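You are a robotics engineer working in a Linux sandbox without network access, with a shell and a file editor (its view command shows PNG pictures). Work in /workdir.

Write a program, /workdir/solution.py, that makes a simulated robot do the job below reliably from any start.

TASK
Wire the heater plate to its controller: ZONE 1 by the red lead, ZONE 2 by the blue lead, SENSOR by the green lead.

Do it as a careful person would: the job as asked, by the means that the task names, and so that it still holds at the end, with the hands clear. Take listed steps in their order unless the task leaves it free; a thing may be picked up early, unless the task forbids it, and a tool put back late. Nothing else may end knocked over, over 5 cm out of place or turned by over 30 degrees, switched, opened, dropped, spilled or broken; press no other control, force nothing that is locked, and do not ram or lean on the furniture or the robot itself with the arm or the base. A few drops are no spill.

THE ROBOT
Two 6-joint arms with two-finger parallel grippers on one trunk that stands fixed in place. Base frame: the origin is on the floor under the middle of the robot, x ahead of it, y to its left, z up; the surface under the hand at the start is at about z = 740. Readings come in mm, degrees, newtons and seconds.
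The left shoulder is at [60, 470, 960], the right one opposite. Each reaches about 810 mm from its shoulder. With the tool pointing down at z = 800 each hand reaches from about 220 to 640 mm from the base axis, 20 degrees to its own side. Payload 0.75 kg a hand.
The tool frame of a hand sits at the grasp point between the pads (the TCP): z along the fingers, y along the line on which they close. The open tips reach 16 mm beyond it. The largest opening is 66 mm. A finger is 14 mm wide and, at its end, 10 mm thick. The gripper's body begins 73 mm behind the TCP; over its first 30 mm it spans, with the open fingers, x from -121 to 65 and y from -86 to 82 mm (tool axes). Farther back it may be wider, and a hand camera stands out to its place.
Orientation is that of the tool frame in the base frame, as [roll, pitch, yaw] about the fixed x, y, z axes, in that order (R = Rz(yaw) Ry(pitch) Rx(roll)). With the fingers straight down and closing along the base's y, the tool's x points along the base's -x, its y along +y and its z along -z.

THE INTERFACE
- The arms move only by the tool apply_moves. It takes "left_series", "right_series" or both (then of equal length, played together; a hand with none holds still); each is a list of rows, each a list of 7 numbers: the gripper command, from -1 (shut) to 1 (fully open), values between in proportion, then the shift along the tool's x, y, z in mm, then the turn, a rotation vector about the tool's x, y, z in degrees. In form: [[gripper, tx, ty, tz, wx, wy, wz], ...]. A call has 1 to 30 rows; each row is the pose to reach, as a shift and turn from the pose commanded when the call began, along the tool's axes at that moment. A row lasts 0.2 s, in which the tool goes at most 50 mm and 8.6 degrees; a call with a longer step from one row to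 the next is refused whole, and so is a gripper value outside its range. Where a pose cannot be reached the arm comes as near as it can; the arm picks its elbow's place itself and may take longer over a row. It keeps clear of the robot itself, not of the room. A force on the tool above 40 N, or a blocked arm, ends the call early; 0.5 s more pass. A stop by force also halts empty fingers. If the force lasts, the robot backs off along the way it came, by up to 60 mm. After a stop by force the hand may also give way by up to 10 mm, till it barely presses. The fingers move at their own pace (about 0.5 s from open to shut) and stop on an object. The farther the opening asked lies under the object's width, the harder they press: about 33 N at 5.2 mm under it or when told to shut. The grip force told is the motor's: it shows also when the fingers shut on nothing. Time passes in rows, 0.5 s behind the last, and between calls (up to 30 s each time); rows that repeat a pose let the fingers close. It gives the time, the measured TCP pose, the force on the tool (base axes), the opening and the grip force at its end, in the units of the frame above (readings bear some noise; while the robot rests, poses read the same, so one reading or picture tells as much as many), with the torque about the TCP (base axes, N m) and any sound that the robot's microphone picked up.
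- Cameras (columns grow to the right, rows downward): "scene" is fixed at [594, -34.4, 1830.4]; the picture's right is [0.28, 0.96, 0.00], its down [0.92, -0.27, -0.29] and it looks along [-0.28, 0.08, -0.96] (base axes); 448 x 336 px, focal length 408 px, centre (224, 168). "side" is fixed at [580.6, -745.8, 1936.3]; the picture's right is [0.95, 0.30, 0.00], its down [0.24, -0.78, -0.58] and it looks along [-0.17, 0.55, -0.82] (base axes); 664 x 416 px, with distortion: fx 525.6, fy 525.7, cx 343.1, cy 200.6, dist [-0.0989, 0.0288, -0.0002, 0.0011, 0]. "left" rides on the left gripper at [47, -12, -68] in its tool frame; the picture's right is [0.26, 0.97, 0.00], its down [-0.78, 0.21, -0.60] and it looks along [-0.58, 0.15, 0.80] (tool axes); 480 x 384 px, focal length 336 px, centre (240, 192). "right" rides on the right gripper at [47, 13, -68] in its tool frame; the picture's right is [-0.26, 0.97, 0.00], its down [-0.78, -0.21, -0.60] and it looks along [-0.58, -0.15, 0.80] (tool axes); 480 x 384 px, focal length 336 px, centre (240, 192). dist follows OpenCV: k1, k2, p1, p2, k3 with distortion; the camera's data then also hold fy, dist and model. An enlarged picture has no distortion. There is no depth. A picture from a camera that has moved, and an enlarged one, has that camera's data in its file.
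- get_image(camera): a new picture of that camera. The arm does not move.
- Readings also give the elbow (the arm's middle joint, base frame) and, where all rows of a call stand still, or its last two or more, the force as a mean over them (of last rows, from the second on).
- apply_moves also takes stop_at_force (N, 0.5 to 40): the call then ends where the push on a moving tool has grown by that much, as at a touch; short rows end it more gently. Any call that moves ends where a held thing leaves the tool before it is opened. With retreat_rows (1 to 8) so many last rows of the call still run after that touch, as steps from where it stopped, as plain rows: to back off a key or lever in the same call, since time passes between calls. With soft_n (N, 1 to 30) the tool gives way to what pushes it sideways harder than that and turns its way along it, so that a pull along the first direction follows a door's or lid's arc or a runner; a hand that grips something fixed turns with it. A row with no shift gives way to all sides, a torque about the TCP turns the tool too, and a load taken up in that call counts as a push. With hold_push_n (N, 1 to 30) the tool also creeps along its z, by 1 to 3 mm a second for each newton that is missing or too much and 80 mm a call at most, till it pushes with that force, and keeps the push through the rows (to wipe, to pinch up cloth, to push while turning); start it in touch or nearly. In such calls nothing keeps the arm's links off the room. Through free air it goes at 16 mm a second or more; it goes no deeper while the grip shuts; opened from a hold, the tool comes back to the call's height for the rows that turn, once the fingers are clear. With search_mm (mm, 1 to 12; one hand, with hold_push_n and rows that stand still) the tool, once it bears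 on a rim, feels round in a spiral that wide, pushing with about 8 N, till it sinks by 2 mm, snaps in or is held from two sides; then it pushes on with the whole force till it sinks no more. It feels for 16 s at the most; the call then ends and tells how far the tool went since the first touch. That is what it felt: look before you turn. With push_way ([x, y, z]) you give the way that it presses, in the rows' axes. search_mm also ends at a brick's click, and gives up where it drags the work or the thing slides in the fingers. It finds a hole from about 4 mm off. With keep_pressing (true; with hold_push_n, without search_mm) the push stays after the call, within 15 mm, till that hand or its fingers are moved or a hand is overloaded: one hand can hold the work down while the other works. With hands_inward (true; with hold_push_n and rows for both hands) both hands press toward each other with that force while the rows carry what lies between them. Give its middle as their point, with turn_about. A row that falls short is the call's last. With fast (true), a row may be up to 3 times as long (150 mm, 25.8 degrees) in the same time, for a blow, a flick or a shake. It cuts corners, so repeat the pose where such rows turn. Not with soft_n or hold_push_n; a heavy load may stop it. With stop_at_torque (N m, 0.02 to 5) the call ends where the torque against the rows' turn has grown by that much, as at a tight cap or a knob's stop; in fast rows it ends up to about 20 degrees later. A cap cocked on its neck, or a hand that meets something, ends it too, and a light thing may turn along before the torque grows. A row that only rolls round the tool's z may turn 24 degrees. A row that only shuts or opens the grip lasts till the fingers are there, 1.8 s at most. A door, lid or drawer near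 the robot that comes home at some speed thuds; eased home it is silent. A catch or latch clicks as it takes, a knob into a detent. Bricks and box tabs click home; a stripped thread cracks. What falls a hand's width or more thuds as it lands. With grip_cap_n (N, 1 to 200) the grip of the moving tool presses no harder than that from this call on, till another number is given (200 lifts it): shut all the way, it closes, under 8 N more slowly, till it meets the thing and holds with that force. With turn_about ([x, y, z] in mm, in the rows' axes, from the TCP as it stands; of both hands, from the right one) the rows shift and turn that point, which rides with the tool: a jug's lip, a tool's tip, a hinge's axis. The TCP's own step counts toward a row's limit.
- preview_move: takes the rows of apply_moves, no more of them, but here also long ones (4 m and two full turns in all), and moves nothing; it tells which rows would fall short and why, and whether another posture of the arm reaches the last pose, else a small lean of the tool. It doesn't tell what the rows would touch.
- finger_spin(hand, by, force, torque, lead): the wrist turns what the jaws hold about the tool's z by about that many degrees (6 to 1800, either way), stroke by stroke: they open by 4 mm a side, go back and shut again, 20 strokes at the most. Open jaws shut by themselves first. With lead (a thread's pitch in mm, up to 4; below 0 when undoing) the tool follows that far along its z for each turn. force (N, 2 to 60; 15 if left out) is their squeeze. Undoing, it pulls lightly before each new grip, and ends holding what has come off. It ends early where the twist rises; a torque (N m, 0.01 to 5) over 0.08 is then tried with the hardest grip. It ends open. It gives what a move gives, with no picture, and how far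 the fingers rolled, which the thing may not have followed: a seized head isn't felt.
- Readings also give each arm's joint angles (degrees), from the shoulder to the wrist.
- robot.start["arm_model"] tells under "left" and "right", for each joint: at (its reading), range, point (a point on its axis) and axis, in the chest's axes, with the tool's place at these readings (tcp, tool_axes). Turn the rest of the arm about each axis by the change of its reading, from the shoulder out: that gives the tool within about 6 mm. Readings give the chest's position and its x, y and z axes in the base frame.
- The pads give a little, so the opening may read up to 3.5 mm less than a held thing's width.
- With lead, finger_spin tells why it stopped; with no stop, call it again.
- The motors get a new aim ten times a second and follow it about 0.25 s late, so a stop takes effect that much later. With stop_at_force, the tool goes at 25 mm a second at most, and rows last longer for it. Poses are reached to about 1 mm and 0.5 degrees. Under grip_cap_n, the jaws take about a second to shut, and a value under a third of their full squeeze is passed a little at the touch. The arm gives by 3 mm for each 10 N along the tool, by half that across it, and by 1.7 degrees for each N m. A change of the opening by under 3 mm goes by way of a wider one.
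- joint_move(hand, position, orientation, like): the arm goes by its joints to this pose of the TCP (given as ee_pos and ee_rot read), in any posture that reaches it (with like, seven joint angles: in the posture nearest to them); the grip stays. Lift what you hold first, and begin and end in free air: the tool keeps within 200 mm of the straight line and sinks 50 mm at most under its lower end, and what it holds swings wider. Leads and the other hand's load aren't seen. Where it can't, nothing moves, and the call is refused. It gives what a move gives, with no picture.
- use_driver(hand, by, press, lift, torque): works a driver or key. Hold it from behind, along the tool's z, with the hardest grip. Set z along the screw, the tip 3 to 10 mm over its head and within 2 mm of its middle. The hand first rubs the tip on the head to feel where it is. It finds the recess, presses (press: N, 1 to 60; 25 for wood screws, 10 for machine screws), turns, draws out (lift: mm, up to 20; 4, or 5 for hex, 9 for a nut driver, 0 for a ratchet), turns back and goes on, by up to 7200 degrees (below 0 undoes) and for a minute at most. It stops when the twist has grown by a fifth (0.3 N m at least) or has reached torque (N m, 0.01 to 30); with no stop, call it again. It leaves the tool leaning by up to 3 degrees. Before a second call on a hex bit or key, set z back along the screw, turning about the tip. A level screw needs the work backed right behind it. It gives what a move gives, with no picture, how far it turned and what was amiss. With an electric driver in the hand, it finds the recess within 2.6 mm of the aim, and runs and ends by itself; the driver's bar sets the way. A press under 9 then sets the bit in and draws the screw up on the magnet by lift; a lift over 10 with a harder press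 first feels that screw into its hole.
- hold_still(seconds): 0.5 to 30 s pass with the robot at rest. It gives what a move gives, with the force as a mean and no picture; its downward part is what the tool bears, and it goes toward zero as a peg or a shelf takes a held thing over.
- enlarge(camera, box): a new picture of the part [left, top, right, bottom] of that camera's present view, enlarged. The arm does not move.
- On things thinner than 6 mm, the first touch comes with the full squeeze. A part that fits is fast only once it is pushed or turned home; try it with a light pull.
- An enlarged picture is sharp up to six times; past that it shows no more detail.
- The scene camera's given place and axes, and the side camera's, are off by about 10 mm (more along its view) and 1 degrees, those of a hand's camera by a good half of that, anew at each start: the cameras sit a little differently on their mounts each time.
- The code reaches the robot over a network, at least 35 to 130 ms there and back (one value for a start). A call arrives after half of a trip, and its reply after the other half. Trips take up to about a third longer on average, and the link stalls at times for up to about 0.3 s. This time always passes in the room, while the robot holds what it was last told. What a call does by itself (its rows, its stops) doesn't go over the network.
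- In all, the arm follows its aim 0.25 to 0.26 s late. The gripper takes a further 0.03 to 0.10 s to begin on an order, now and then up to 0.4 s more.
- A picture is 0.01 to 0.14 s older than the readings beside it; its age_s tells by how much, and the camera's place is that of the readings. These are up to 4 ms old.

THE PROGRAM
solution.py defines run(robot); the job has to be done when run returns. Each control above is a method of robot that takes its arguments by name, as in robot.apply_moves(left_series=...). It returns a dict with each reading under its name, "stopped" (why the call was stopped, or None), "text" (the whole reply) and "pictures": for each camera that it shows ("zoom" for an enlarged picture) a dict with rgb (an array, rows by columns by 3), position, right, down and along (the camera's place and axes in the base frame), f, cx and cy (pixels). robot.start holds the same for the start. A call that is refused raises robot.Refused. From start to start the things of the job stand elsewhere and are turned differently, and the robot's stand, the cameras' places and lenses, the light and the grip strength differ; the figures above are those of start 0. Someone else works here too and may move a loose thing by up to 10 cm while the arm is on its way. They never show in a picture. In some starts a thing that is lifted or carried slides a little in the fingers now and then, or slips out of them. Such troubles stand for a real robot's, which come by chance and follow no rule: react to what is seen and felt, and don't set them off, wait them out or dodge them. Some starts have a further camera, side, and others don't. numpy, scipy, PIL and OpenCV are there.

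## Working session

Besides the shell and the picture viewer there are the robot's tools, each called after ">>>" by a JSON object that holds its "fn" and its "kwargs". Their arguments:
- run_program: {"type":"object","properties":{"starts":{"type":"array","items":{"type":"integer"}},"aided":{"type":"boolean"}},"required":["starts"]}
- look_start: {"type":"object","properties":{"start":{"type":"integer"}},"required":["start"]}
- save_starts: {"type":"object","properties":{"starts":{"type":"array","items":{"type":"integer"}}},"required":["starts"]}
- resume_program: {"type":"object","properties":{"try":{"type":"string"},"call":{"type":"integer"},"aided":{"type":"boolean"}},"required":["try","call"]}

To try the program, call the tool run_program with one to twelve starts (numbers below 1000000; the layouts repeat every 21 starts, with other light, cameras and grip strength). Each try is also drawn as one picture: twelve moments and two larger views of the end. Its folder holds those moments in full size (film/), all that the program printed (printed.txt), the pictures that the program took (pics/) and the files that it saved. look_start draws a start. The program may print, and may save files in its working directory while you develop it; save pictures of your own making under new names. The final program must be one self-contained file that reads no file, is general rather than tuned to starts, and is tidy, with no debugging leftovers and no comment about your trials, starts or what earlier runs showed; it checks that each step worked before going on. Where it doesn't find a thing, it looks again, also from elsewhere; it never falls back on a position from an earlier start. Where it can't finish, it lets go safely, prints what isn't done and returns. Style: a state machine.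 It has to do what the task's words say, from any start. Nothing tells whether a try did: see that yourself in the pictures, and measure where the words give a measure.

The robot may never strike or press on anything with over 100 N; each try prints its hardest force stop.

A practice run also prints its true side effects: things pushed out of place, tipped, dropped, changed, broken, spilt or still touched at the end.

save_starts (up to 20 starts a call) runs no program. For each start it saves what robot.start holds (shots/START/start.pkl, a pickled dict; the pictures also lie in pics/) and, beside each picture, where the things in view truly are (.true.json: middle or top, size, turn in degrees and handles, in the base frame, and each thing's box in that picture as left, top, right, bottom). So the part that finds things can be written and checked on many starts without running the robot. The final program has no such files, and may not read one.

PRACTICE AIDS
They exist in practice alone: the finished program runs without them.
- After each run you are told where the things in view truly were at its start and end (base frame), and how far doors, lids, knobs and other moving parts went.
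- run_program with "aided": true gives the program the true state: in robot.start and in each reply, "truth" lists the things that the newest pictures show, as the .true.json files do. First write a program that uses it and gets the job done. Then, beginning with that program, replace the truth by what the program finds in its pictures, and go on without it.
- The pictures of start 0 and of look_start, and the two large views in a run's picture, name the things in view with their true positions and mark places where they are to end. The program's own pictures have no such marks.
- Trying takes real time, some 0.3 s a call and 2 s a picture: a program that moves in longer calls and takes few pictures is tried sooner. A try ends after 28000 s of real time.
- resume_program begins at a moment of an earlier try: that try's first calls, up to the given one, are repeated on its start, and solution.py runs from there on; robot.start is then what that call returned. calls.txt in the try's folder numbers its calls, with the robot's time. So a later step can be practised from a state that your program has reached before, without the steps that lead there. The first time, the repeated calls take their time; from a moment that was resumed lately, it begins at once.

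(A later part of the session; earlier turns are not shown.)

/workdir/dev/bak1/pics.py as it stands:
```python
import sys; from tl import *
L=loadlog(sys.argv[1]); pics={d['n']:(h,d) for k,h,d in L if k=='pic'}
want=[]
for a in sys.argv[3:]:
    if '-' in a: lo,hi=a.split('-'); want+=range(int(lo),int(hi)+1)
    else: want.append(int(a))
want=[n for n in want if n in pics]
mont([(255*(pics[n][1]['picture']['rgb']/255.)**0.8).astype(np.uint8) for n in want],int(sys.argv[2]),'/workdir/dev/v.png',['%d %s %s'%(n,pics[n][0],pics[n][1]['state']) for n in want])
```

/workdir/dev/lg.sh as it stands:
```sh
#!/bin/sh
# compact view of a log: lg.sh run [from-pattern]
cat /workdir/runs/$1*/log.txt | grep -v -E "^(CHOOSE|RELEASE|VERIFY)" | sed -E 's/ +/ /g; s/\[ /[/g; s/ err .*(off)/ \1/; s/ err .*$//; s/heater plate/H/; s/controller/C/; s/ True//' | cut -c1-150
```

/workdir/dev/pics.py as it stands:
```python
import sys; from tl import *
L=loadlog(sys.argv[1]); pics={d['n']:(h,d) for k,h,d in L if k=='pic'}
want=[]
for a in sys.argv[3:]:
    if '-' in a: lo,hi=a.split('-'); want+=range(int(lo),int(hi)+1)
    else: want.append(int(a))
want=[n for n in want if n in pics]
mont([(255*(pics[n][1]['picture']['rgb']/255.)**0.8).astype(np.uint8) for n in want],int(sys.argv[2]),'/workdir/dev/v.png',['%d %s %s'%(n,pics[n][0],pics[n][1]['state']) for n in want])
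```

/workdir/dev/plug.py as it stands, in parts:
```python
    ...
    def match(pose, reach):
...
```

View /workdir/dev/v.png

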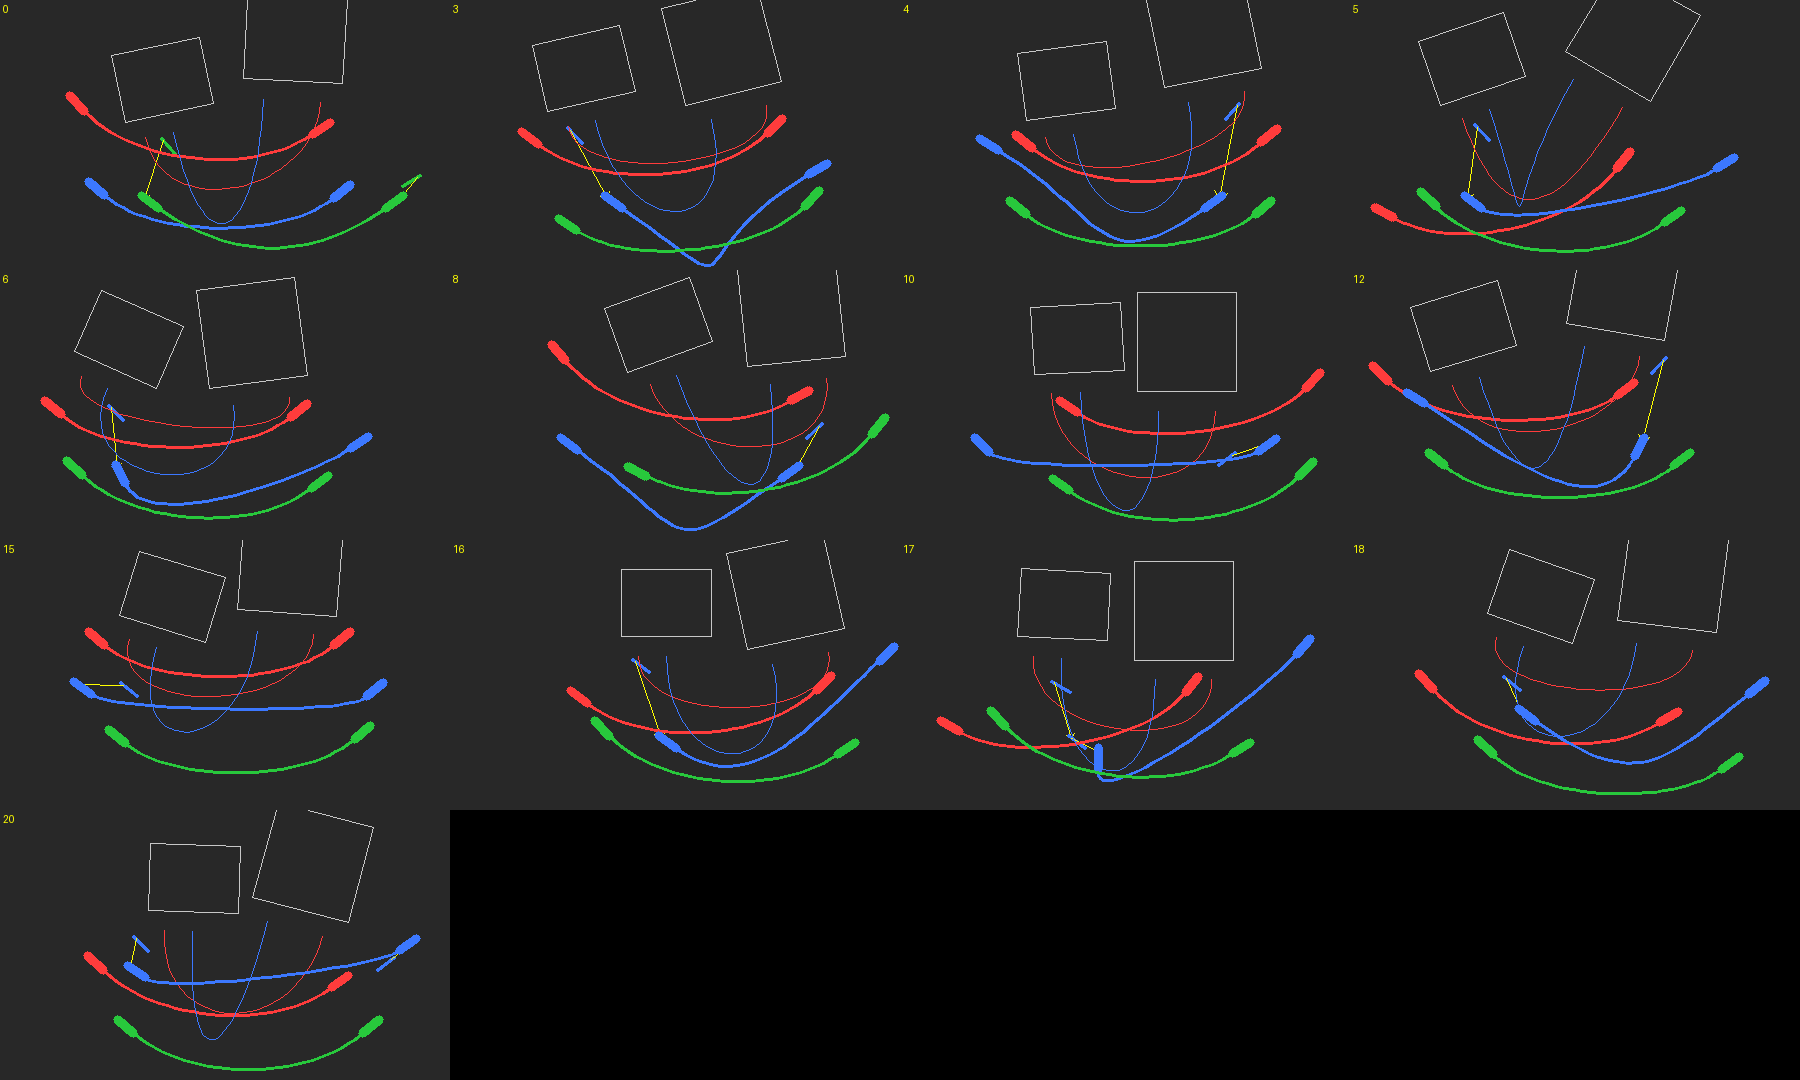

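>>> {"fn": "run_program", "kwargs": {"starts": [3,4,5,12,16,17,18,20], "aided": true}}

```text
start 3: the program ran to its end; ended at 472 s after 354 calls; force stops 2, the hardest at 40 N; side effects: none; picture: runs/017_start3/film.png
truly, at the start (base frame, mm): red lead middle [428.0, 109.0, 744.0]; red plug middle [454.0, 383.0, 749.0], turned -37.0 degrees; red plug middle [480.0, -162.0, 749.0], turned -137.0 degrees; blue lead middle [383.0, 18.0, 744.0]; blue plug middle [458.0, 282.0, 750.0], turned -48.0 degrees; blue plug middle [385.0, -258.0, 749.0], turned -148.0 degrees; green lead middle [252.0, 23.0, 744.0]; green plug middle [262.0, 299.0, 749.0], turned -34.0 degrees; green plug middle [319.0, -244.0, 749.0], turned -134.0 degrees; heater plate middle [660.0, -44.0, 781.0], turned -76.0 degrees; heat controller middle [608.0, 263.0, 805.0], turned -77.0 degrees
truly, at the end (base frame, mm): red lead middle [443.0, 67.0, 762.0]; red plug middle [505.0, 302.0, 785.0], turned -76.0 degrees; red plug middle [552.0, -134.0, 785.0], turned -77.0 degrees; blue lead middle [382.0, 92.0, 762.0]; blue plug middle [519.0, 242.0, 785.0], turned -77.0 degrees; blue plug middle [522.0, -14.0, 785.0], turned -76.0 degrees; green lead middle [397.0, 30.0, 767.0]; green plug middle [534.0, 182.0, 785.0], turned -77.0 degrees; green plug middle [537.0, -74.0, 784.0], turned -76.0 degrees; heat controller middle [608.0, 263.0, 805.0], turned -77.0 degrees
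pics 116 {'search': 2, 'hover': 8, 'grip': 8, 'set_down': 2, 'push': 9, 'inspect': 1}

start 4: the program ran to its end; ended at 677 s after 479 calls; force stops 7, the hardest at 52 N; side effects: none; picture: runs/017_start4/film.png
truly, at the start (base frame, mm): red lead middle [412.0, 12.0, 744.0]; red plug middle [446.0, 285.0, 750.0], turned -39.0 degrees; red plug middle [458.0, -260.0, 749.0], turned -139.0 degrees; blue lead middle [437.0, 86.0, 744.0]; blue plug middle [439.0, 362.0, 749.0], turned -32.0 degrees; blue plug middle [513.0, -179.0, 749.0], turned -132.0 degrees; green lead middle [260.0, 25.0, 744.0]; green plug middle [299.0, 298.0, 749.0], turned -40.0 degrees; green plug middle [299.0, -248.0, 749.0], turned -140.0 degrees; heat controller middle [580.0, 190.0, 805.0], turned -82.0 degrees
truly, at the end (base frame, mm): red lead middle [449.0, 7.0, 762.0]; red plug middle [480.0, 239.0, 785.0], turned -81.0 degrees; red plug middle [581.0, -197.0, 785.0], turned -82.0 degrees; blue lead middle [437.0, 95.0, 764.0]; blue plug middle [449.0, 363.0, 753.0], turned -52.0 degrees; blue plug middle [559.0, -77.0, 785.0], turned 101.0 degrees; green lead middle [398.0, -41.0, 763.0]; green plug middle [498.0, 116.0, 785.0], turned -82.0 degrees; green plug middle [570.0, -137.0, 785.0], turned -79.0 degrees; heat controller middle [580.0, 190.0, 805.0], turned -82.0 degrees
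Not done: the blue lead isn't in ZONE 2 of the controller.
pics 149 {'search': 2, 'hover': 21, 'grip': 10, 'set_down': 4, 'push': 5, 'recover': 10, 'inspect': 1}

start 5: the program ran to its end; ended at 373 s after 275 calls; force stops 0; side effects: none; picture: runs/017_start5/film.png
truly, at the start (base frame, mm): red lead middle [307.0, 210.0, 744.0]; red plug middle [287.0, 485.0, 749.0], turned -28.0 degrees; red plug middle [404.0, -48.0, 749.0], turned -128.0 degrees; blue lead middle [393.0, 0.0, 744.0]; blue plug middle [466.0, 266.0, 749.0], turned -47.0 degrees; blue plug middle [398.0, -275.0, 749.0], turned -147.0 degrees; green lead middle [258.0, 117.0, 744.0]; green plug middle [317.0, 386.0, 750.0], turned -44.0 degrees; green plug middle [279.0, -158.0, 749.0], turned -144.0 degrees
truly, at the end (base frame, mm): red lead middle [426.0, 144.0, 759.0]; red plug middle [523.0, 318.0, 785.0], turned -72.0 degrees; red plug middle [545.0, -65.0, 784.0], turned -120.0 degrees; blue lead middle [435.0, 161.0, 761.0]; blue plug middle [543.0, 259.0, 785.0], turned -71.0 degrees; blue plug middle [606.0, 42.0, 785.0], turned -118.0 degrees; green lead middle [438.0, 140.0, 765.0]; green plug middle [564.0, 201.0, 785.0], turned -72.0 degrees; green plug middle [575.0, -11.0, 785.0], turned -119.0 degrees; heat controller middle [629.0, 289.0, 805.0], turned -71.0 degrees
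pics 88 {'hover': 7, 'grip': 7, 'set_down': 1, 'push': 6, 'inspect': 1}

start 12: the program ran to its end; ended at 425 s after 324 calls; force stops 1, the hardest at 40 N; side effects: none; picture: runs/017_start12/film.png
truly, at the start (base frame, mm): red lead middle [480.0, 221.0, 743.0]; red plug middle [530.0, 492.0, 749.0], turned -44.0 degrees; red plug middle [495.0, -53.0, 749.0], turned -144.0 degrees; blue lead middle [468.0, 134.0, 748.0]; blue plug middle [475.0, 413.0, 750.0], turned -32.0 degrees; blue plug middle [547.0, -127.0, 749.0], turned -132.0 degrees; green lead middle [301.0, 95.0, 744.0]; green plug middle [340.0, 368.0, 749.0], turned -40.0 degrees; green plug middle [340.0, -178.0, 749.0], turned -140.0 degrees; heat controller middle [635.0, 306.0, 805.0], turned -73.0 degrees; heater plate middle [730.0, -49.0, 781.0], turned -100.0 degrees
truly, at the end (base frame, mm): red lead middle [459.0, 111.0, 759.0]; red plug middle [529.0, 339.0, 784.0], turned -73.0 degrees; red plug middle [594.0, -87.0, 784.0], turned -98.0 degrees; blue lead middle [443.0, 128.0, 764.0]; blue plug middle [547.0, 279.0, 785.0], turned -73.0 degrees; blue plug middle [617.0, 35.0, 785.0], turned -100.0 degrees; green lead middle [445.0, 80.0, 764.0]; green plug middle [566.0, 220.0, 785.0], turned -73.0 degrees; green plug middle [606.0, -26.0, 785.0], turned -100.0 degrees; heat controller middle [635.0, 306.0, 805.0], turned -73.0 degrees
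pics 106 {'hover': 9, 'grip': 8, 'set_down': 2, 'push': 7, 'inspect': 1}

start 16: the program ran to its end; ended at 579 s after 454 calls; force stops 4, the hardest at 40 N; side effects: none; picture: runs/017_start16/film.png
truly, at the start (base frame, mm): red lead middle [388.0, 0.0, 744.0]; red plug middle [412.0, 274.0, 749.0], turned -37.0 degrees; red plug middle [442.0, -271.0, 749.0], turned -137.0 degrees; blue lead middle [456.0, -140.0, 747.0]; blue plug middle [481.0, 135.0, 749.0], turned -37.0 degrees; blue plug middle [507.0, -411.0, 749.0], turned -137.0 degrees; green lead middle [280.0, -46.0, 744.0]; green plug middle [341.0, 222.0, 749.0], turned -45.0 degrees; green plug middle [297.0, -321.0, 749.0], turned -145.0 degrees; heat controller middle [620.0, 78.0, 805.0], turned -90.0 degrees
truly, at the end (base frame, mm): red lead middle [432.0, -74.0, 760.0]; red plug middle [529.0, 140.0, 785.0], turned -90.0 degrees; red plug middle [528.0, -274.0, 785.0], turned -81.0 degrees; blue lead middle [376.0, -45.0, 764.0]; blue plug middle [528.0, 78.0, 785.0], turned -90.0 degrees; blue plug middle [509.0, -152.0, 785.0], turned -80.0 degrees; green lead middle [381.0, -108.0, 766.0]; green plug middle [528.0, 16.0, 785.0], turned -90.0 degrees; green plug middle [519.0, -213.0, 784.0], turned -79.0 degrees; heater plate middle [644.0, -193.0, 781.0], turned -81.0 degrees
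pics 139 {'search': 1, 'hover': 11, 'grip': 10, 'set_down': 3, 'push': 11, 'recover': 2, 'inspect': 1}

start 17: the program ran to its end; ended at 499 s after 376 calls; force stops 0; side effects: none; picture: runs/017_start17/film.png
truly, at the start (base frame, mm): red lead middle [354.0, 174.0, 744.0]; red plug middle [346.0, 449.0, 749.0], turned -30.0 degrees; red plug middle [439.0, -89.0, 749.0], turned -130.0 degrees; blue lead middle [434.0, -75.0, 747.0]; blue plug middle [434.0, 202.0, 749.0], turned -31.0 degrees; blue plug middle [523.0, -336.0, 749.0], turned -131.0 degrees; green lead middle [292.0, 77.0, 744.0]; green plug middle [364.0, 343.0, 750.0], turned -47.0 degrees; green plug middle [298.0, -198.0, 749.0], turned -147.0 degrees; heater plate middle [603.0, -70.0, 781.0], turned -90.0 degrees; heat controller middle [616.0, 195.0, 805.0], turned -93.0 degrees
truly, at the end (base frame, mm): red lead middle [397.0, 76.0, 759.0]; red plug middle [527.0, 262.0, 784.0], turned -95.0 degrees; red plug middle [476.0, -131.0, 785.0], turned -90.0 degrees; blue lead middle [358.0, 108.0, 760.0]; blue plug middle [525.0, 199.0, 785.0], turned -93.0 degrees; blue plug middle [477.0, -7.0, 785.0], turned -89.0 degrees; green lead middle [354.0, 46.0, 765.0]; green plug middle [521.0, 137.0, 785.0], turned -92.0 degrees; green plug middle [477.0, -69.0, 785.0], turned -90.0 degrees; heat controller middle [616.0, 195.0, 805.0], turned -93.0 degrees
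pics 126 {'search': 1, 'hover': 12, 'grip': 9, 'set_down': 2, 'push': 6, 'recover': 1, 'inspect': 1}

start 18: the program ran to its end; ended at 534 s after 388 calls; force stops 0; side effects: none; picture: runs/017_start18/film.png
truly, at the start (base frame, mm): red lead middle [367.0, 127.0, 744.0]; red plug middle [446.0, 391.0, 749.0], turned -49.0 degrees; red plug middle [366.0, -149.0, 749.0], turned -149.0 degrees; blue lead middle [397.0, -72.0, 744.0]; blue plug middle [441.0, 200.0, 749.0], turned -41.0 degrees; blue plug middle [432.0, -345.0, 749.0], turned -141.0 degrees; green lead middle [243.0, -11.0, 744.0]; green plug middle [299.0, 259.0, 749.0], turned -44.0 degrees; green plug middle [265.0, -286.0, 749.0], turned -144.0 degrees; heater plate middle [676.0, -158.0, 781.0], turned -97.0 degrees
truly, at the end (base frame, mm): red lead middle [469.0, 29.0, 761.0]; red plug middle [560.0, 225.0, 784.0], turned -108.0 degrees; red plug middle [544.0, -204.0, 785.0], turned -98.0 degrees; blue lead middle [439.0, 98.0, 775.0]; blue plug middle [540.0, 167.0, 785.0], turned -110.0 degrees; blue plug middle [558.0, -80.0, 784.0], turned -96.0 degrees; green lead middle [398.0, -5.0, 763.0]; green plug middle [520.0, 109.0, 785.0], turned -109.0 degrees; green plug middle [551.0, -142.0, 785.0], turned -97.0 degrees
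pics 123 {'hover': 13, 'grip': 11, 'set_down': 5, 'push': 6, 'recover': 1, 'inspect': 1}

start 20: the program ran to its end; ended at 445 s after 338 calls; force stops 0; side effects: none; picture: runs/017_start20/film.png
truly, at the start (base frame, mm): red lead middle [361.0, 79.0, 744.0]; red plug middle [421.0, 348.0, 749.0], turned -44.0 degrees; red plug middle [379.0, -196.0, 749.0], turned -144.0 degrees; blue lead middle [400.0, -24.0, 748.0]; blue plug middle [463.0, 246.0, 749.0], turned -45.0 degrees; blue plug middle [418.0, -298.0, 749.0], turned -145.0 degrees; green lead middle [239.0, 9.0, 744.0]; green plug middle [278.0, 281.0, 749.0], turned -40.0 degrees; green plug middle [278.0, -264.0, 749.0], turned -140.0 degrees; heater plate middle [644.0, -136.0, 781.0], turned -105.0 degrees; heat controller middle [608.0, 128.0, 805.0], turned -92.0 degrees
truly, at the end (base frame, mm): red lead middle [388.0, 19.0, 759.0]; red plug middle [518.0, 194.0, 784.0], turned -93.0 degrees; red plug middle [505.0, -164.0, 785.0], turned -104.0 degrees; blue lead middle [380.0, 43.0, 766.0]; blue plug middle [517.0, 132.0, 785.0], turned -92.0 degrees; blue plug middle [537.0, -44.0, 784.0], turned -103.0 degrees; green lead middle [370.0, -8.0, 764.0]; green plug middle [514.0, 70.0, 784.0], turned -92.0 degrees; green plug middle [521.0, -105.0, 785.0], turned -103.0 degrees; heat controller middle [608.0, 128.0, 805.0], turned -92.0 degrees
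pics 113 {'hover': 9, 'grip': 8, 'set_down': 2, 'push': 6, 'inspect': 1}
```

```bash
cd /workdir/dev && cat > an.py <<'E'
"""anomalies of runs: an.py 017"""
import sys,glob,re
for f in sorted(glob.glob(f'/workdir/runs/{sys.argv[1]}*/log.txt')):
    out=[];job='';last=None
    L=[re.sub(r' +',' ',l.rstrip()).replace('[ ','[').replace('heater plate','H').replace('controller','C') for l in open(f)]
    pic=0;st='';prev=''
    for l in L:
        m=re.match(r' #(\d+)',l)
        if m: pic=int(m.group(1))
        if re.match('[A-Z_]+ ',l): prev,st=st,l.split()[0]
        if l.startswith('PLAN'):
            j=' '.join(l.split()[4:])
            if j!=job: job=j; out.append(f'\n  [{j} #{pic+1}]')
        if l.startswith(('SEARCH','SET_DOWN','RECOVER','CAP','Traceback')): out.append(f'{st}@{pic}')
        elif l.startswith('DESCEND') and '(' in l: out.append('wedge@%d'%pic)
        elif l.startswith('PUSH'): out.append('push')
        elif l.startswith('HOVER'): out.append('h('+' '.join(l.split()[4:9]).replace('[','').replace(']','').replace('left','L').replace('right','R')+')')
        elif l.startswith('CHOOSE') and prev=='LOCATE': out.append('NOTLOCATED@%d'%pic)
        elif ' False' in l and 'face' not in l: out.append(f'{l.split()[1]}?{st.lower()}@{pic}')
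        elif l.startswith(' heard'):
            if 'thud' in l: out.append('THUD')
            if 'stopped' in l or 'left the' in l: out.append(('F40' if 'force' in l else 'SLIP' if 'held' in l or 'left the' in l else 'STOP:'+l[:90])+':'+st.lower())
            if 'snap' in l: out.append('snap')
        elif l.startswith(' width') and not 15<float(l.split()[1])<20: out.append('W'+l.split()[1])
    print(f.split('/')[-2],' '.join(out))
E
python3 an.py 017
```

```text
017_start12 
  [red C #6] h(L 22 -16 0 0) push snap 
  [red H #19] h(R 40 16 0 0) 
  [blue H ASIDE #21] h(R 34 16 0 0) SET_DOWN@26 
  [red H #31] h(R 28 16 0 0) SET_DOWN@37 h(R 28 0 0 0) push snap 
  [blue C #53] h(L 28 0 0 0) push snap 
  [blue H #63] h(L 45 0 0 0) push F40:push 
  [green C #78] h(L 28 0 0 0) push snap 
  [green H #89] h(R 28 0 0 0) push push snap
017_start16 
  [blue C ASIDE #6] h(L 28 -16 0 0) SET_DOWN@11 
  [red C #16] h(L 28 0 0 0) push snap 
  [red H #27] h(R 22 0 0 0) 
  [blue H ASIDE #29] h(R 22 0 0 0) SET_DOWN@34 
  [red H #39] h(R 22 0 0 0) held?grip@44 RECOVER@44 SLIP:recover RECOVER@44 h(R 22 0 0 0) push F40:push push F40:push push F40:push push F40:push SET_DOWN@64 h(R 22 0 0 0) push snap 
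  [blue H #82] h(R 28 0 0 0) push push snap 
  [blue C #96] h(L 22 0 0 0) push snap 
  [green C #110] NOTLOCATED@112 
  [green H #113] h(R 22 0 0 0) push snap SEARCH@123 
  [green C #126] h(L 34 0 0 0) push snap
017_start17 
  [blue C ASIDE #6] h(L 22 0 0 0) SET_DOWN@11 
  [red C #16] h(L 22 0 0 0) push snap 
  [red H #26] h(R 22 0 0 0) push snap 
  [green C ASIDE #42] h(L 28 0 0 0) SET_DOWN@47 
  [blue H #52] h(R 34 16 0 0) h(R 28 0 0 0) push snap 
  [blue C #66] h(L 22 0 0 0) held?carry@72 RECOVER@72 THUD SEARCH@72 h(L 22 0 0 0) h(L 40 0 0 0) h(L 28 16 0 0) push snap 
  [green C #102] h(L 22 0 0 0) push snap 
  [green H #112] h(R 16 0 0 0) push snap
017_start18 
  [blue C ASIDE #6] h(L 22 0 0 0) SET_DOWN@11 
  [red C #16] h(L 28 0 0 0) push snap 
  [red H #27] h(R 22 0 0 0) 
  [blue H ASIDE #29] h(R 22 0 0 0) SET_DOWN@34 SLIP:set_down RECOVER@34 
  [red H #35] h(R 28 0 0 0) 
  [blue H ASIDE #37] h(R 22 0 0 0) SET_DOWN@42 
  [red H #47] h(R 28 0 0 0) push snap 
  [blue H #62] h(R 34 0 0 0) SET_DOWN@68 h(R 34 -16 0 0) push snap 
  [blue C #80] h(L 28 -16 0 0) push snap 
  [green C #95] h(L 22 0 0 0) push snap 
  [green H #105] h(R 4 16 0 0) SET_DOWN@110 h(R 22 0 0 0) push snap socket?inspect@121
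017_start20 
  [red C #6] h(L 28 0 0 0) push snap 
  [red H #17] h(R 28 0 0 0) 
  [blue H ASIDE #19] h(R 22 0 0 0) SET_DOWN@24 
  [blue C ASIDE #29] h(L 22 0 0 0) wedge@30 SET_DOWN@37 
  [red H #42] h(R 28 0 0 0) push snap 
  [blue C #59] h(L 28 0 0 0) push snap 
  [blue H #72] h(R 28 0 0 0) push snap 
  [green C #87] h(L 22 0 0 0) push snap 
  [green H #99] h(R 16 0 0 0) push snap
017_start3 
  [blue C ASIDE #6] h(L 28 0 0 0) SET_DOWN@11 
  [red H #16] h(R 34 0 0 0) push snap 
  [red C #28] NOTLOCATED@30 SEARCH@30 h(L 28 0 0 0) push snap 
  [blue H #47] NOTLOCATED@49 
  [blue C #50] h(L 22 0 0 0) push snap SEARCH@59 
  [blue H #62] h(R 34 0 0 0) push push push F40:push push F40:push snap 
  [green H #87] h(R 28 0 0 0) push snap 
  [green C #98] h(L 4 0 12 0) SET_DOWN@103 h(L 22 0 0 0) push snap
017_start4 
  [blue H ASIDE #6] h(R 28 0 0 0) SET_DOWN@12 
  [blue C ASIDE #17] h(L 22 0 0 0) wedge@18 h(L 34 0 0 0) wedge@26 SET_DOWN@32 SLIP:set_down RECOVER@32 
  [red H #33] h(R 34 0 0 0) push snap 
  [red C #43] h(L 34 0 0 0) SEARCH@44 
  [blue C ASIDE #47] NOTLOCATED@49 
  [red C #50] SEARCH@49 h(L 34 0 0 0) h(L 34 0 0 180) wedge@54 SET_DOWN@60 h(L 22 0 0 0) push snap 
  [blue H #76] NOTLOCATED@78 
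  [blue C #79] h(L 40 0 0 180) h(L 28 -16 0 0) wedge@81 plug?descend@82 F40:descend RECOVER@82 h(L 4 0 -12 0) wedge@85 SET_DOWN@91 h(L 16 0 0 0) F40:descend RECOVER@93 h(L 16 0 0 0) F40:descend RECOVER@95 h(L 16 0 0 0) F40:descend RECOVER@97 h(L 16 0 0 0) F40:descend RECOVER@99 h(L 16 0 0 0) F40:descend RECOVER@101 h(L 16 0 0 0) F40:descend RECOVER@103 
  [blue H #104] h(R 22 16 0 0) push snap 
  [green C #114] h(L 22 0 0 0) held?grip@120 RECOVER@120 SLIP:recover RECOVER@120 h(L 22 0 0 0) push snap 
  [green H #132] h(R 22 0 0 0) push snap socket?inspect@146 socket?inspect@147 socket?inspect@148
017_start5 
  [blue C ASIDE #7] h(L 28 0 0 0) SET_DOWN@12 
  [red C #17] h(L 22 16 0 0) push snap 
  [red H #27] h(R 28 0 0 0) push snap 
  [blue H #41] h(L 40 0 0 0) push snap 
  [blue C #51] h(L 28 0 0 0) push snap 
  [green H #65] h(L 45 -16 0 0) push snap 
  [green C #77] h(L 22 0 12 0) push snap
```

```bash
cd /workdir/dev && python3 pics.py 017_start4 5 12 16 17 18 19 21 25 26 32 43 44 46 53 54 60 76 79 81 82 91 92 93 104 146 147; ./lg.sh 017_start4 | awk '/#12 /{f=1} /#94 /{f=0} f' | grep -v -E "face|off \[|^PLAN|^LOCATE|^SURVEY" | cut -c1-120
```

```text
 #12 held 17.4 [-0.6 -0.5 0.3] [-0. -0.2 1.4] q0.67 T[509. -181. 788.] y-41 t-1
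SET_DOWN 64s call 34
 #13 loose {'r': [(481, -288, -19)], 'g': [(311, -260, -51)]}
 #14 loose {'r': [(478, -286, -19)], 'b': [(406, -385, -57)], 'g': [(307, -257, -50)]}
 mount [48.9 13.5 -66.6] [0. 0. -0.] 0.99
 #15 loose {'r': [(473, 232, 44)], 'b': [(414, 208, 75)]}
 #16 loose {}
 mount [51.5 -4.5 -76.9] [-0. -0. -0.] 0.96
 #17 loose {'r': [(474, 206, 42)], 'b': [(415, 185, 73)]}
HOVER 99s call 50 left [22 0 0 0] (array([380., 330.]), 55)
 #18 plug [413.3 176.9 736.5] y73.1 t0.4 miss [-66.3 -2.6 100.2] T[406. 184. 749.] y73 t2
DESCEND 104s call 53 ('red', np.float64(-1.0))
 #19 plug [409.5 173.3 744.6] y72.2 t0.9 miss [-3.2 7. 28.2] T[406. 184. 749.] y73 t2
 #20 plug [409.5 172.9 745.3] y72.2 t0.6 miss [-0.7 10.8 22.1] T[406. 184. 749.] y73 t2
 #21 plug [409.3 173.4 744.7] y72.2 t-0.2 miss [-0.1 -2.7 28.2] T[406. 184. 749.] y73 t2
 #22 plug [408.3 174.1 745.3] y71.9 t1.8 miss [1.4 1.5 10.7] T[406. 184. 749.] y72 t2
 #23 plug [410.9 172.8 745.5] y69.6 t0.0 miss [-3.3 -1.4 4.7] T[409. 183. 750.] y71 t1
 #24 plug [410.4 172.1 745.8] y67.4 t-1.3 miss [0.8 -0.5 4.1] T[409. 183. 749.] y69 t0
 #25 plug [410.6 172.1 745.7] y67.3 t-1.0 miss [1.6 -0.9 3.8] T[409. 183. 749.] y69 t0
HOVER 120s call 71 left [34 0 0 0] (array([380., 330.]), 55)
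 #26 plug [412.5 175.7 739.1] y69.6 t-2.1 miss [-80.1 5.5 72. ] T[405. 184. 749.] y70 t0
DESCEND 124s call 74 ('red', np.float64(-1.0))
 #27 plug [409. 173.5 744.7] y68.9 t-1.1 miss [-10.2 6.6 28. ] T[405. 184. 749.] y70 t0
 #28 plug [408.3 172.3 745.6] y68.8 t-1.5 miss [0.9 8.5 22.2] T[405. 184. 749.] y70 t0
 #29 plug [408.3 173.2 744.6] y68.8 t-1.1 miss [-2.5 -1.4 27.3] T[405. 184. 749.] y70 t0
 #30 plug [407.8 173.4 745.2] y68.6 t-1.2 miss [-1.9 0.8 12.2] T[405. 184. 749.] y70 t0
 #31 plug [407.1 173.8 745.5] y68.5 t-1.7 miss [0.8 -3.4 1.5] T[405. 184. 749.] y70 t0
GRIP 132s call 86
 width 18.2
 #32 held 16.9 [-1.3 0.7 -1.2] [0. 0.8 0.6] q0.54 T[403. 188. 787.] y70 t0
SET_DOWN 139s call 89
 heard None stopped in row 8 (left hand): the held thing left the tool; the commanded pose is now the 
 !! Stopped stopped in row 8 (left hand): the held thing left the tool; the commanded pose is now the measured one
RECOVER 142s call 90 blue C ASIDE
 #33 loose {'r': [(479, -292, -20)], 'b': [(410, -384, -60)]}
HOVER 152s call 96 right [34 0 0 0] None
 #34 plug [471.9 -286. 751.7] y-19.8 t0.2 miss [-79.6 -1.8 69.6] T[461. -285. 749.] y-22 t0
DESCEND 156s call 99
 #35 plug [466.7 -286.9 752.4] y-19.4 t1.0 miss [-7.5 4.9 35.4] T[461. -285. 749.] y-22 t0
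 #36 plug [465.9 -287.4 752.7] y-19.6 t0.6 miss [0.5 1.3 12.4] T[461. -285. 749.] y-22 t0
 #37 plug [466. -287.4 752.8] y-19.5 t0.6 miss [0.6 -0.1 -1. ] T[461. -285. 749.] y-22 t0
GRIP 161s call 106
 width 16.8
 #38 held 16.8 [-1.1 -0.5 1. ] [0. 0.3 0.1] q0.73 T[456. -291. 790.] y-22 t0
CARRY 164s call 109
 #39 held 16.8 [-0.5 -0.5 0.8] [0. 0.2 0.2] q0.67 T[542. -203. 859.] y12 t1
ALIGN 167s call 111 0 D449 [33.9 28.2 95.7 -31.5 26.3 44.6]
 #40 held 16.8 [-1.2 -0.4 1.3] [-0. -0.2 0.3] q0.73 T[549. -205. 782.] y10 t0
 #41 held 16.8 [-0.6 -0.4 1.4] [-0. -0.7 0.5] q0.66 T[567. -201. 785.] y11 t0
PUSH 173s call 115
 heard snap 
 #42 socket red [-1.7 0.2 0.9] q0.76 T[581. -198. 785.] y11 t-1
 #43 loose {'r': [(442, 227, 51)]}
HOVER 189s call 129 left [34 0 0 0] None
 #44 plug [436.3 209.1 743.5] y-129.8 t0.7 miss [84.4 -2.3 78.4] T[429. 223. 749.] y51 t1
SEARCH 193s call 132 red C 
 #45 loose {}
 #46 loose {'r': [(442, 246, 53)], 'b': [(417, 206, 61)]}
 #47 loose {'r': [(442, 223, 51)]}
 #48 loose {'g': [(319, 289, 49)]}
 #49 loose {'r': [(441, 227, 51), (584, 224, -46)]}
SEARCH 220s call 143 red C 
 #50 loose {}
 #51 loose {'r': [(443, 246, 52)], 'b': [(417, 206, 61)]}
 #52 loose {'r': [(442, 226, 51)]}
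HOVER 236s call 149 left [34 0 0 0] None
 #53 plug [436.6 208.8 743.6] y-129.8 t1.0 miss [86.7 -4.7 75.6] T[429. 223. 749.] y51 t1
HOVER 240s call 152 left [34 0 0 180] (array([320., 120.]), 0)
 #54 plug [436.9 209.9 743.1] y-129.7 t0.9 miss [76.7 1.6 69.7] T[429. 223. 749.] y51 t1
DESCEND 243s call 154 ('blue', np.float64(1.0))
 #55 plug [432.6 209.4 746.4] y-130.1 t1.2 miss [12.9 -8.1 30.7] T[429. 223. 749.] y51 t1
 #56 plug [432. 208.5 747.2] y-130.3 t1.6 miss [1. -8.3 24.8] T[429. 223. 749.] y51 t1
 #57 plug [432.1 209.5 747.3] y-130.2 t1.4 miss [1.7 2.2 22.3] T[429. 223. 749.] y51 t1
 #58 plug [431.8 209.6 747. ] y-130.1 t1.0 miss [-0.1 -2.3 13.9] T[429. 223. 749.] y51 t1
 #59 plug [432. 210.3 747.1] y-130.1 t1.3 miss [1.7 2.5 0.9] T[429. 223. 749.] y51 t1
GRIP 252s call 166
 width 16.4
 #60 held 16.4 [-2.7 -0. -0.5] [0. 0.8 0.3] q0.70 T[427. 224. 790.] y51 t1
SET_DOWN 254s call 169
 #61 loose {'r': [(312, 193, 109)], 'b': [(443, 169, 57)], 'g': [(314, 301, 49)]}
HOVER 273s call 176 left [22 0 0 0] None
 #62 plug [320.3 179.4 734. ] y110.9 t-1.8 miss [-64. 2.8 97.1] T[315. 189. 749.] y111 t0
DESCEND 280s call 179
 #63 plug [317.2 180.7 741.1] y110.3 t-3.2 miss [-13.8 -2.3 28. ] T[315. 189. 749.] y111 t0
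 #64 plug [315.8 180.6 742.9] y110.0 t-3.5 miss [-1.2 -0.8 11.2] T[315. 189. 749.] y111 t0
 #65 plug [315. 181.2 742.8] y109.9 t-3.8 miss [-4. 0.3 0.9] T[315. 189. 749.] y111 t0
GRIP 286s call 186
 width 17.2
 #66 held 17.2 [4.6 0.2 -1. ] [-0. -0.1 0.2] q0.73 T[312. 189. 794.] y111 t0
CARRY 288s call 189
 #67 held 17.3 [4.5 0.4 -0.6] [-0. -1.3 1. ] q0.81 T[433. 234. 867.] y9 t0
ALIGN 294s call 191 0 D404 [41.5 14.8 110.1 -26.6 39.9 67.9]
 #68 held 17.3 [4.2 0.3 -0.5] [-0. -1.2 0.8] q0.77 T[455. 235. 788.] y8 t0
 #69 held 17.3 [4.3 0.3 -0.4] [-0. -1.3 0.7] q0.79 T[465. 236. 785.] y8 t-1
 #70 held 17.3 [4.2 0.3 -0.4] [-0. -1.3 0.7] q0.80 T[464. 238. 784.] y8 t-1
PUSH 302s call 197
 heard snap 
 #71 socket red [-0.8 0.3 -0.4] q0.70 T[481. 239. 784.] y7 t2
 #72 loose {'b': [(408, 252, 109)]}
 #73 loose {'r': [(511, 256, 7)]}
 #74 loose {'g': [(312, -268, -52)]}
 #75 loose {'g': [(310, -266, -51)]}
 #76 loose {}
 #77 loose {}
 #78 loose {}
 #79 loose {'b': [(424, 238, 98)]}
HOVER 351s call 229 left [40 0 0 180] (array([440., 390.]), 55)
 #80 plug [404.6 242.5 734.5] y98.9 t-0.4 miss [59.8 -20. 78.3] T[412. 237. 752.] y-45 t-14
HOVER 362s call 233 left [28 -16 0 0] None
 #81 plug [419.1 230.3 744.1] y113.1 t-1.8 miss [-44.1 42.8 65.3] T[412. 237. 752.] y-45 t-14
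DESCEND 369s call 235 ('red', np.float64(1.0))
 #82 plug False [419.1 230.3 744.1] y113.1 t-1.8 miss [-27.4 10.1 43.7] T[412. 237. 752.] y-45 t-14
 heard None stopped in row 3 (left hand): the force on the tool passed its limit at 41 N (the readings
 !! Stopped stopped in row 3 (left hand): the force on the tool passed its limit at 41 N (the readings are from after th
RECOVER 374s call 239 blue C 
 #83 loose {'b': [(427, -191, -95)]}
 #84 loose {'b': [(415, 248, 106)]}
HOVER 391s call 248 left [4 0 -12 0] (array([470., 390.]), 55)
 #85 plug [422.8 223.6 738.7] y100.6 t-2.5 miss [-29.4 16. 108.5] T[412. 237. 752.] y-44 t-14
DESCEND 401s call 251 ('red', np.float64(-1.0))
 #86 plug [414.8 222.3 746.8] y101.8 t-3.9 miss [-5.5 8.3 32.6] T[412. 237. 752.] y-44 t-14
 #87 plug [413. 222.3 749.1] y103.4 t-4.7 miss [-1.6 9.1 20.8] T[412. 237. 752.] y-44 t-14
 #88 plug [413.1 223.6 748.8] y99.7 t-5.0 miss [-4.4 0.3 23.9] T[412. 237. 752.] y-44 t-14
 #89 plug [412.5 224.5 746.9] y99.2 t-7.9 miss [-2.9 -0.2 14. ] T[413. 238. 752.] y-50 t-12
 #90 plug [413.5 224.9 746.3] y100.1 t-5.8 miss [-1. 1.2 1.8] T[415. 239. 749.] y-75 t-1
GRIP 409s call 263
 width 17.1
 #91 held 17.1 [1. 0.4 -0.3] [0. 2.9 0.4] q0.62 T[414. 237. 793.] y-56 t-10
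SET_DOWN 412s call 266
 #92 loose {'b': [(484, 386, 92)]}
HOVER 423s call 273 left [16 0 0 0] None
 #93 plug [488.3 376.8 737.4] y92.1 t0.8 miss [-55.2 5.8 99.1] T[479. 381. 749.] y-87 t0
DESCEND 427s call 276
 heard None stopped in row 6 (left hand): the force on the tool passed its limit at 52 N (the readings
 !! Stopped stopped in row 6 (left hand): the force on the tool passed its limit at 52 N (the readings are from after th
RECOVER 430s call 278 blue C 
```

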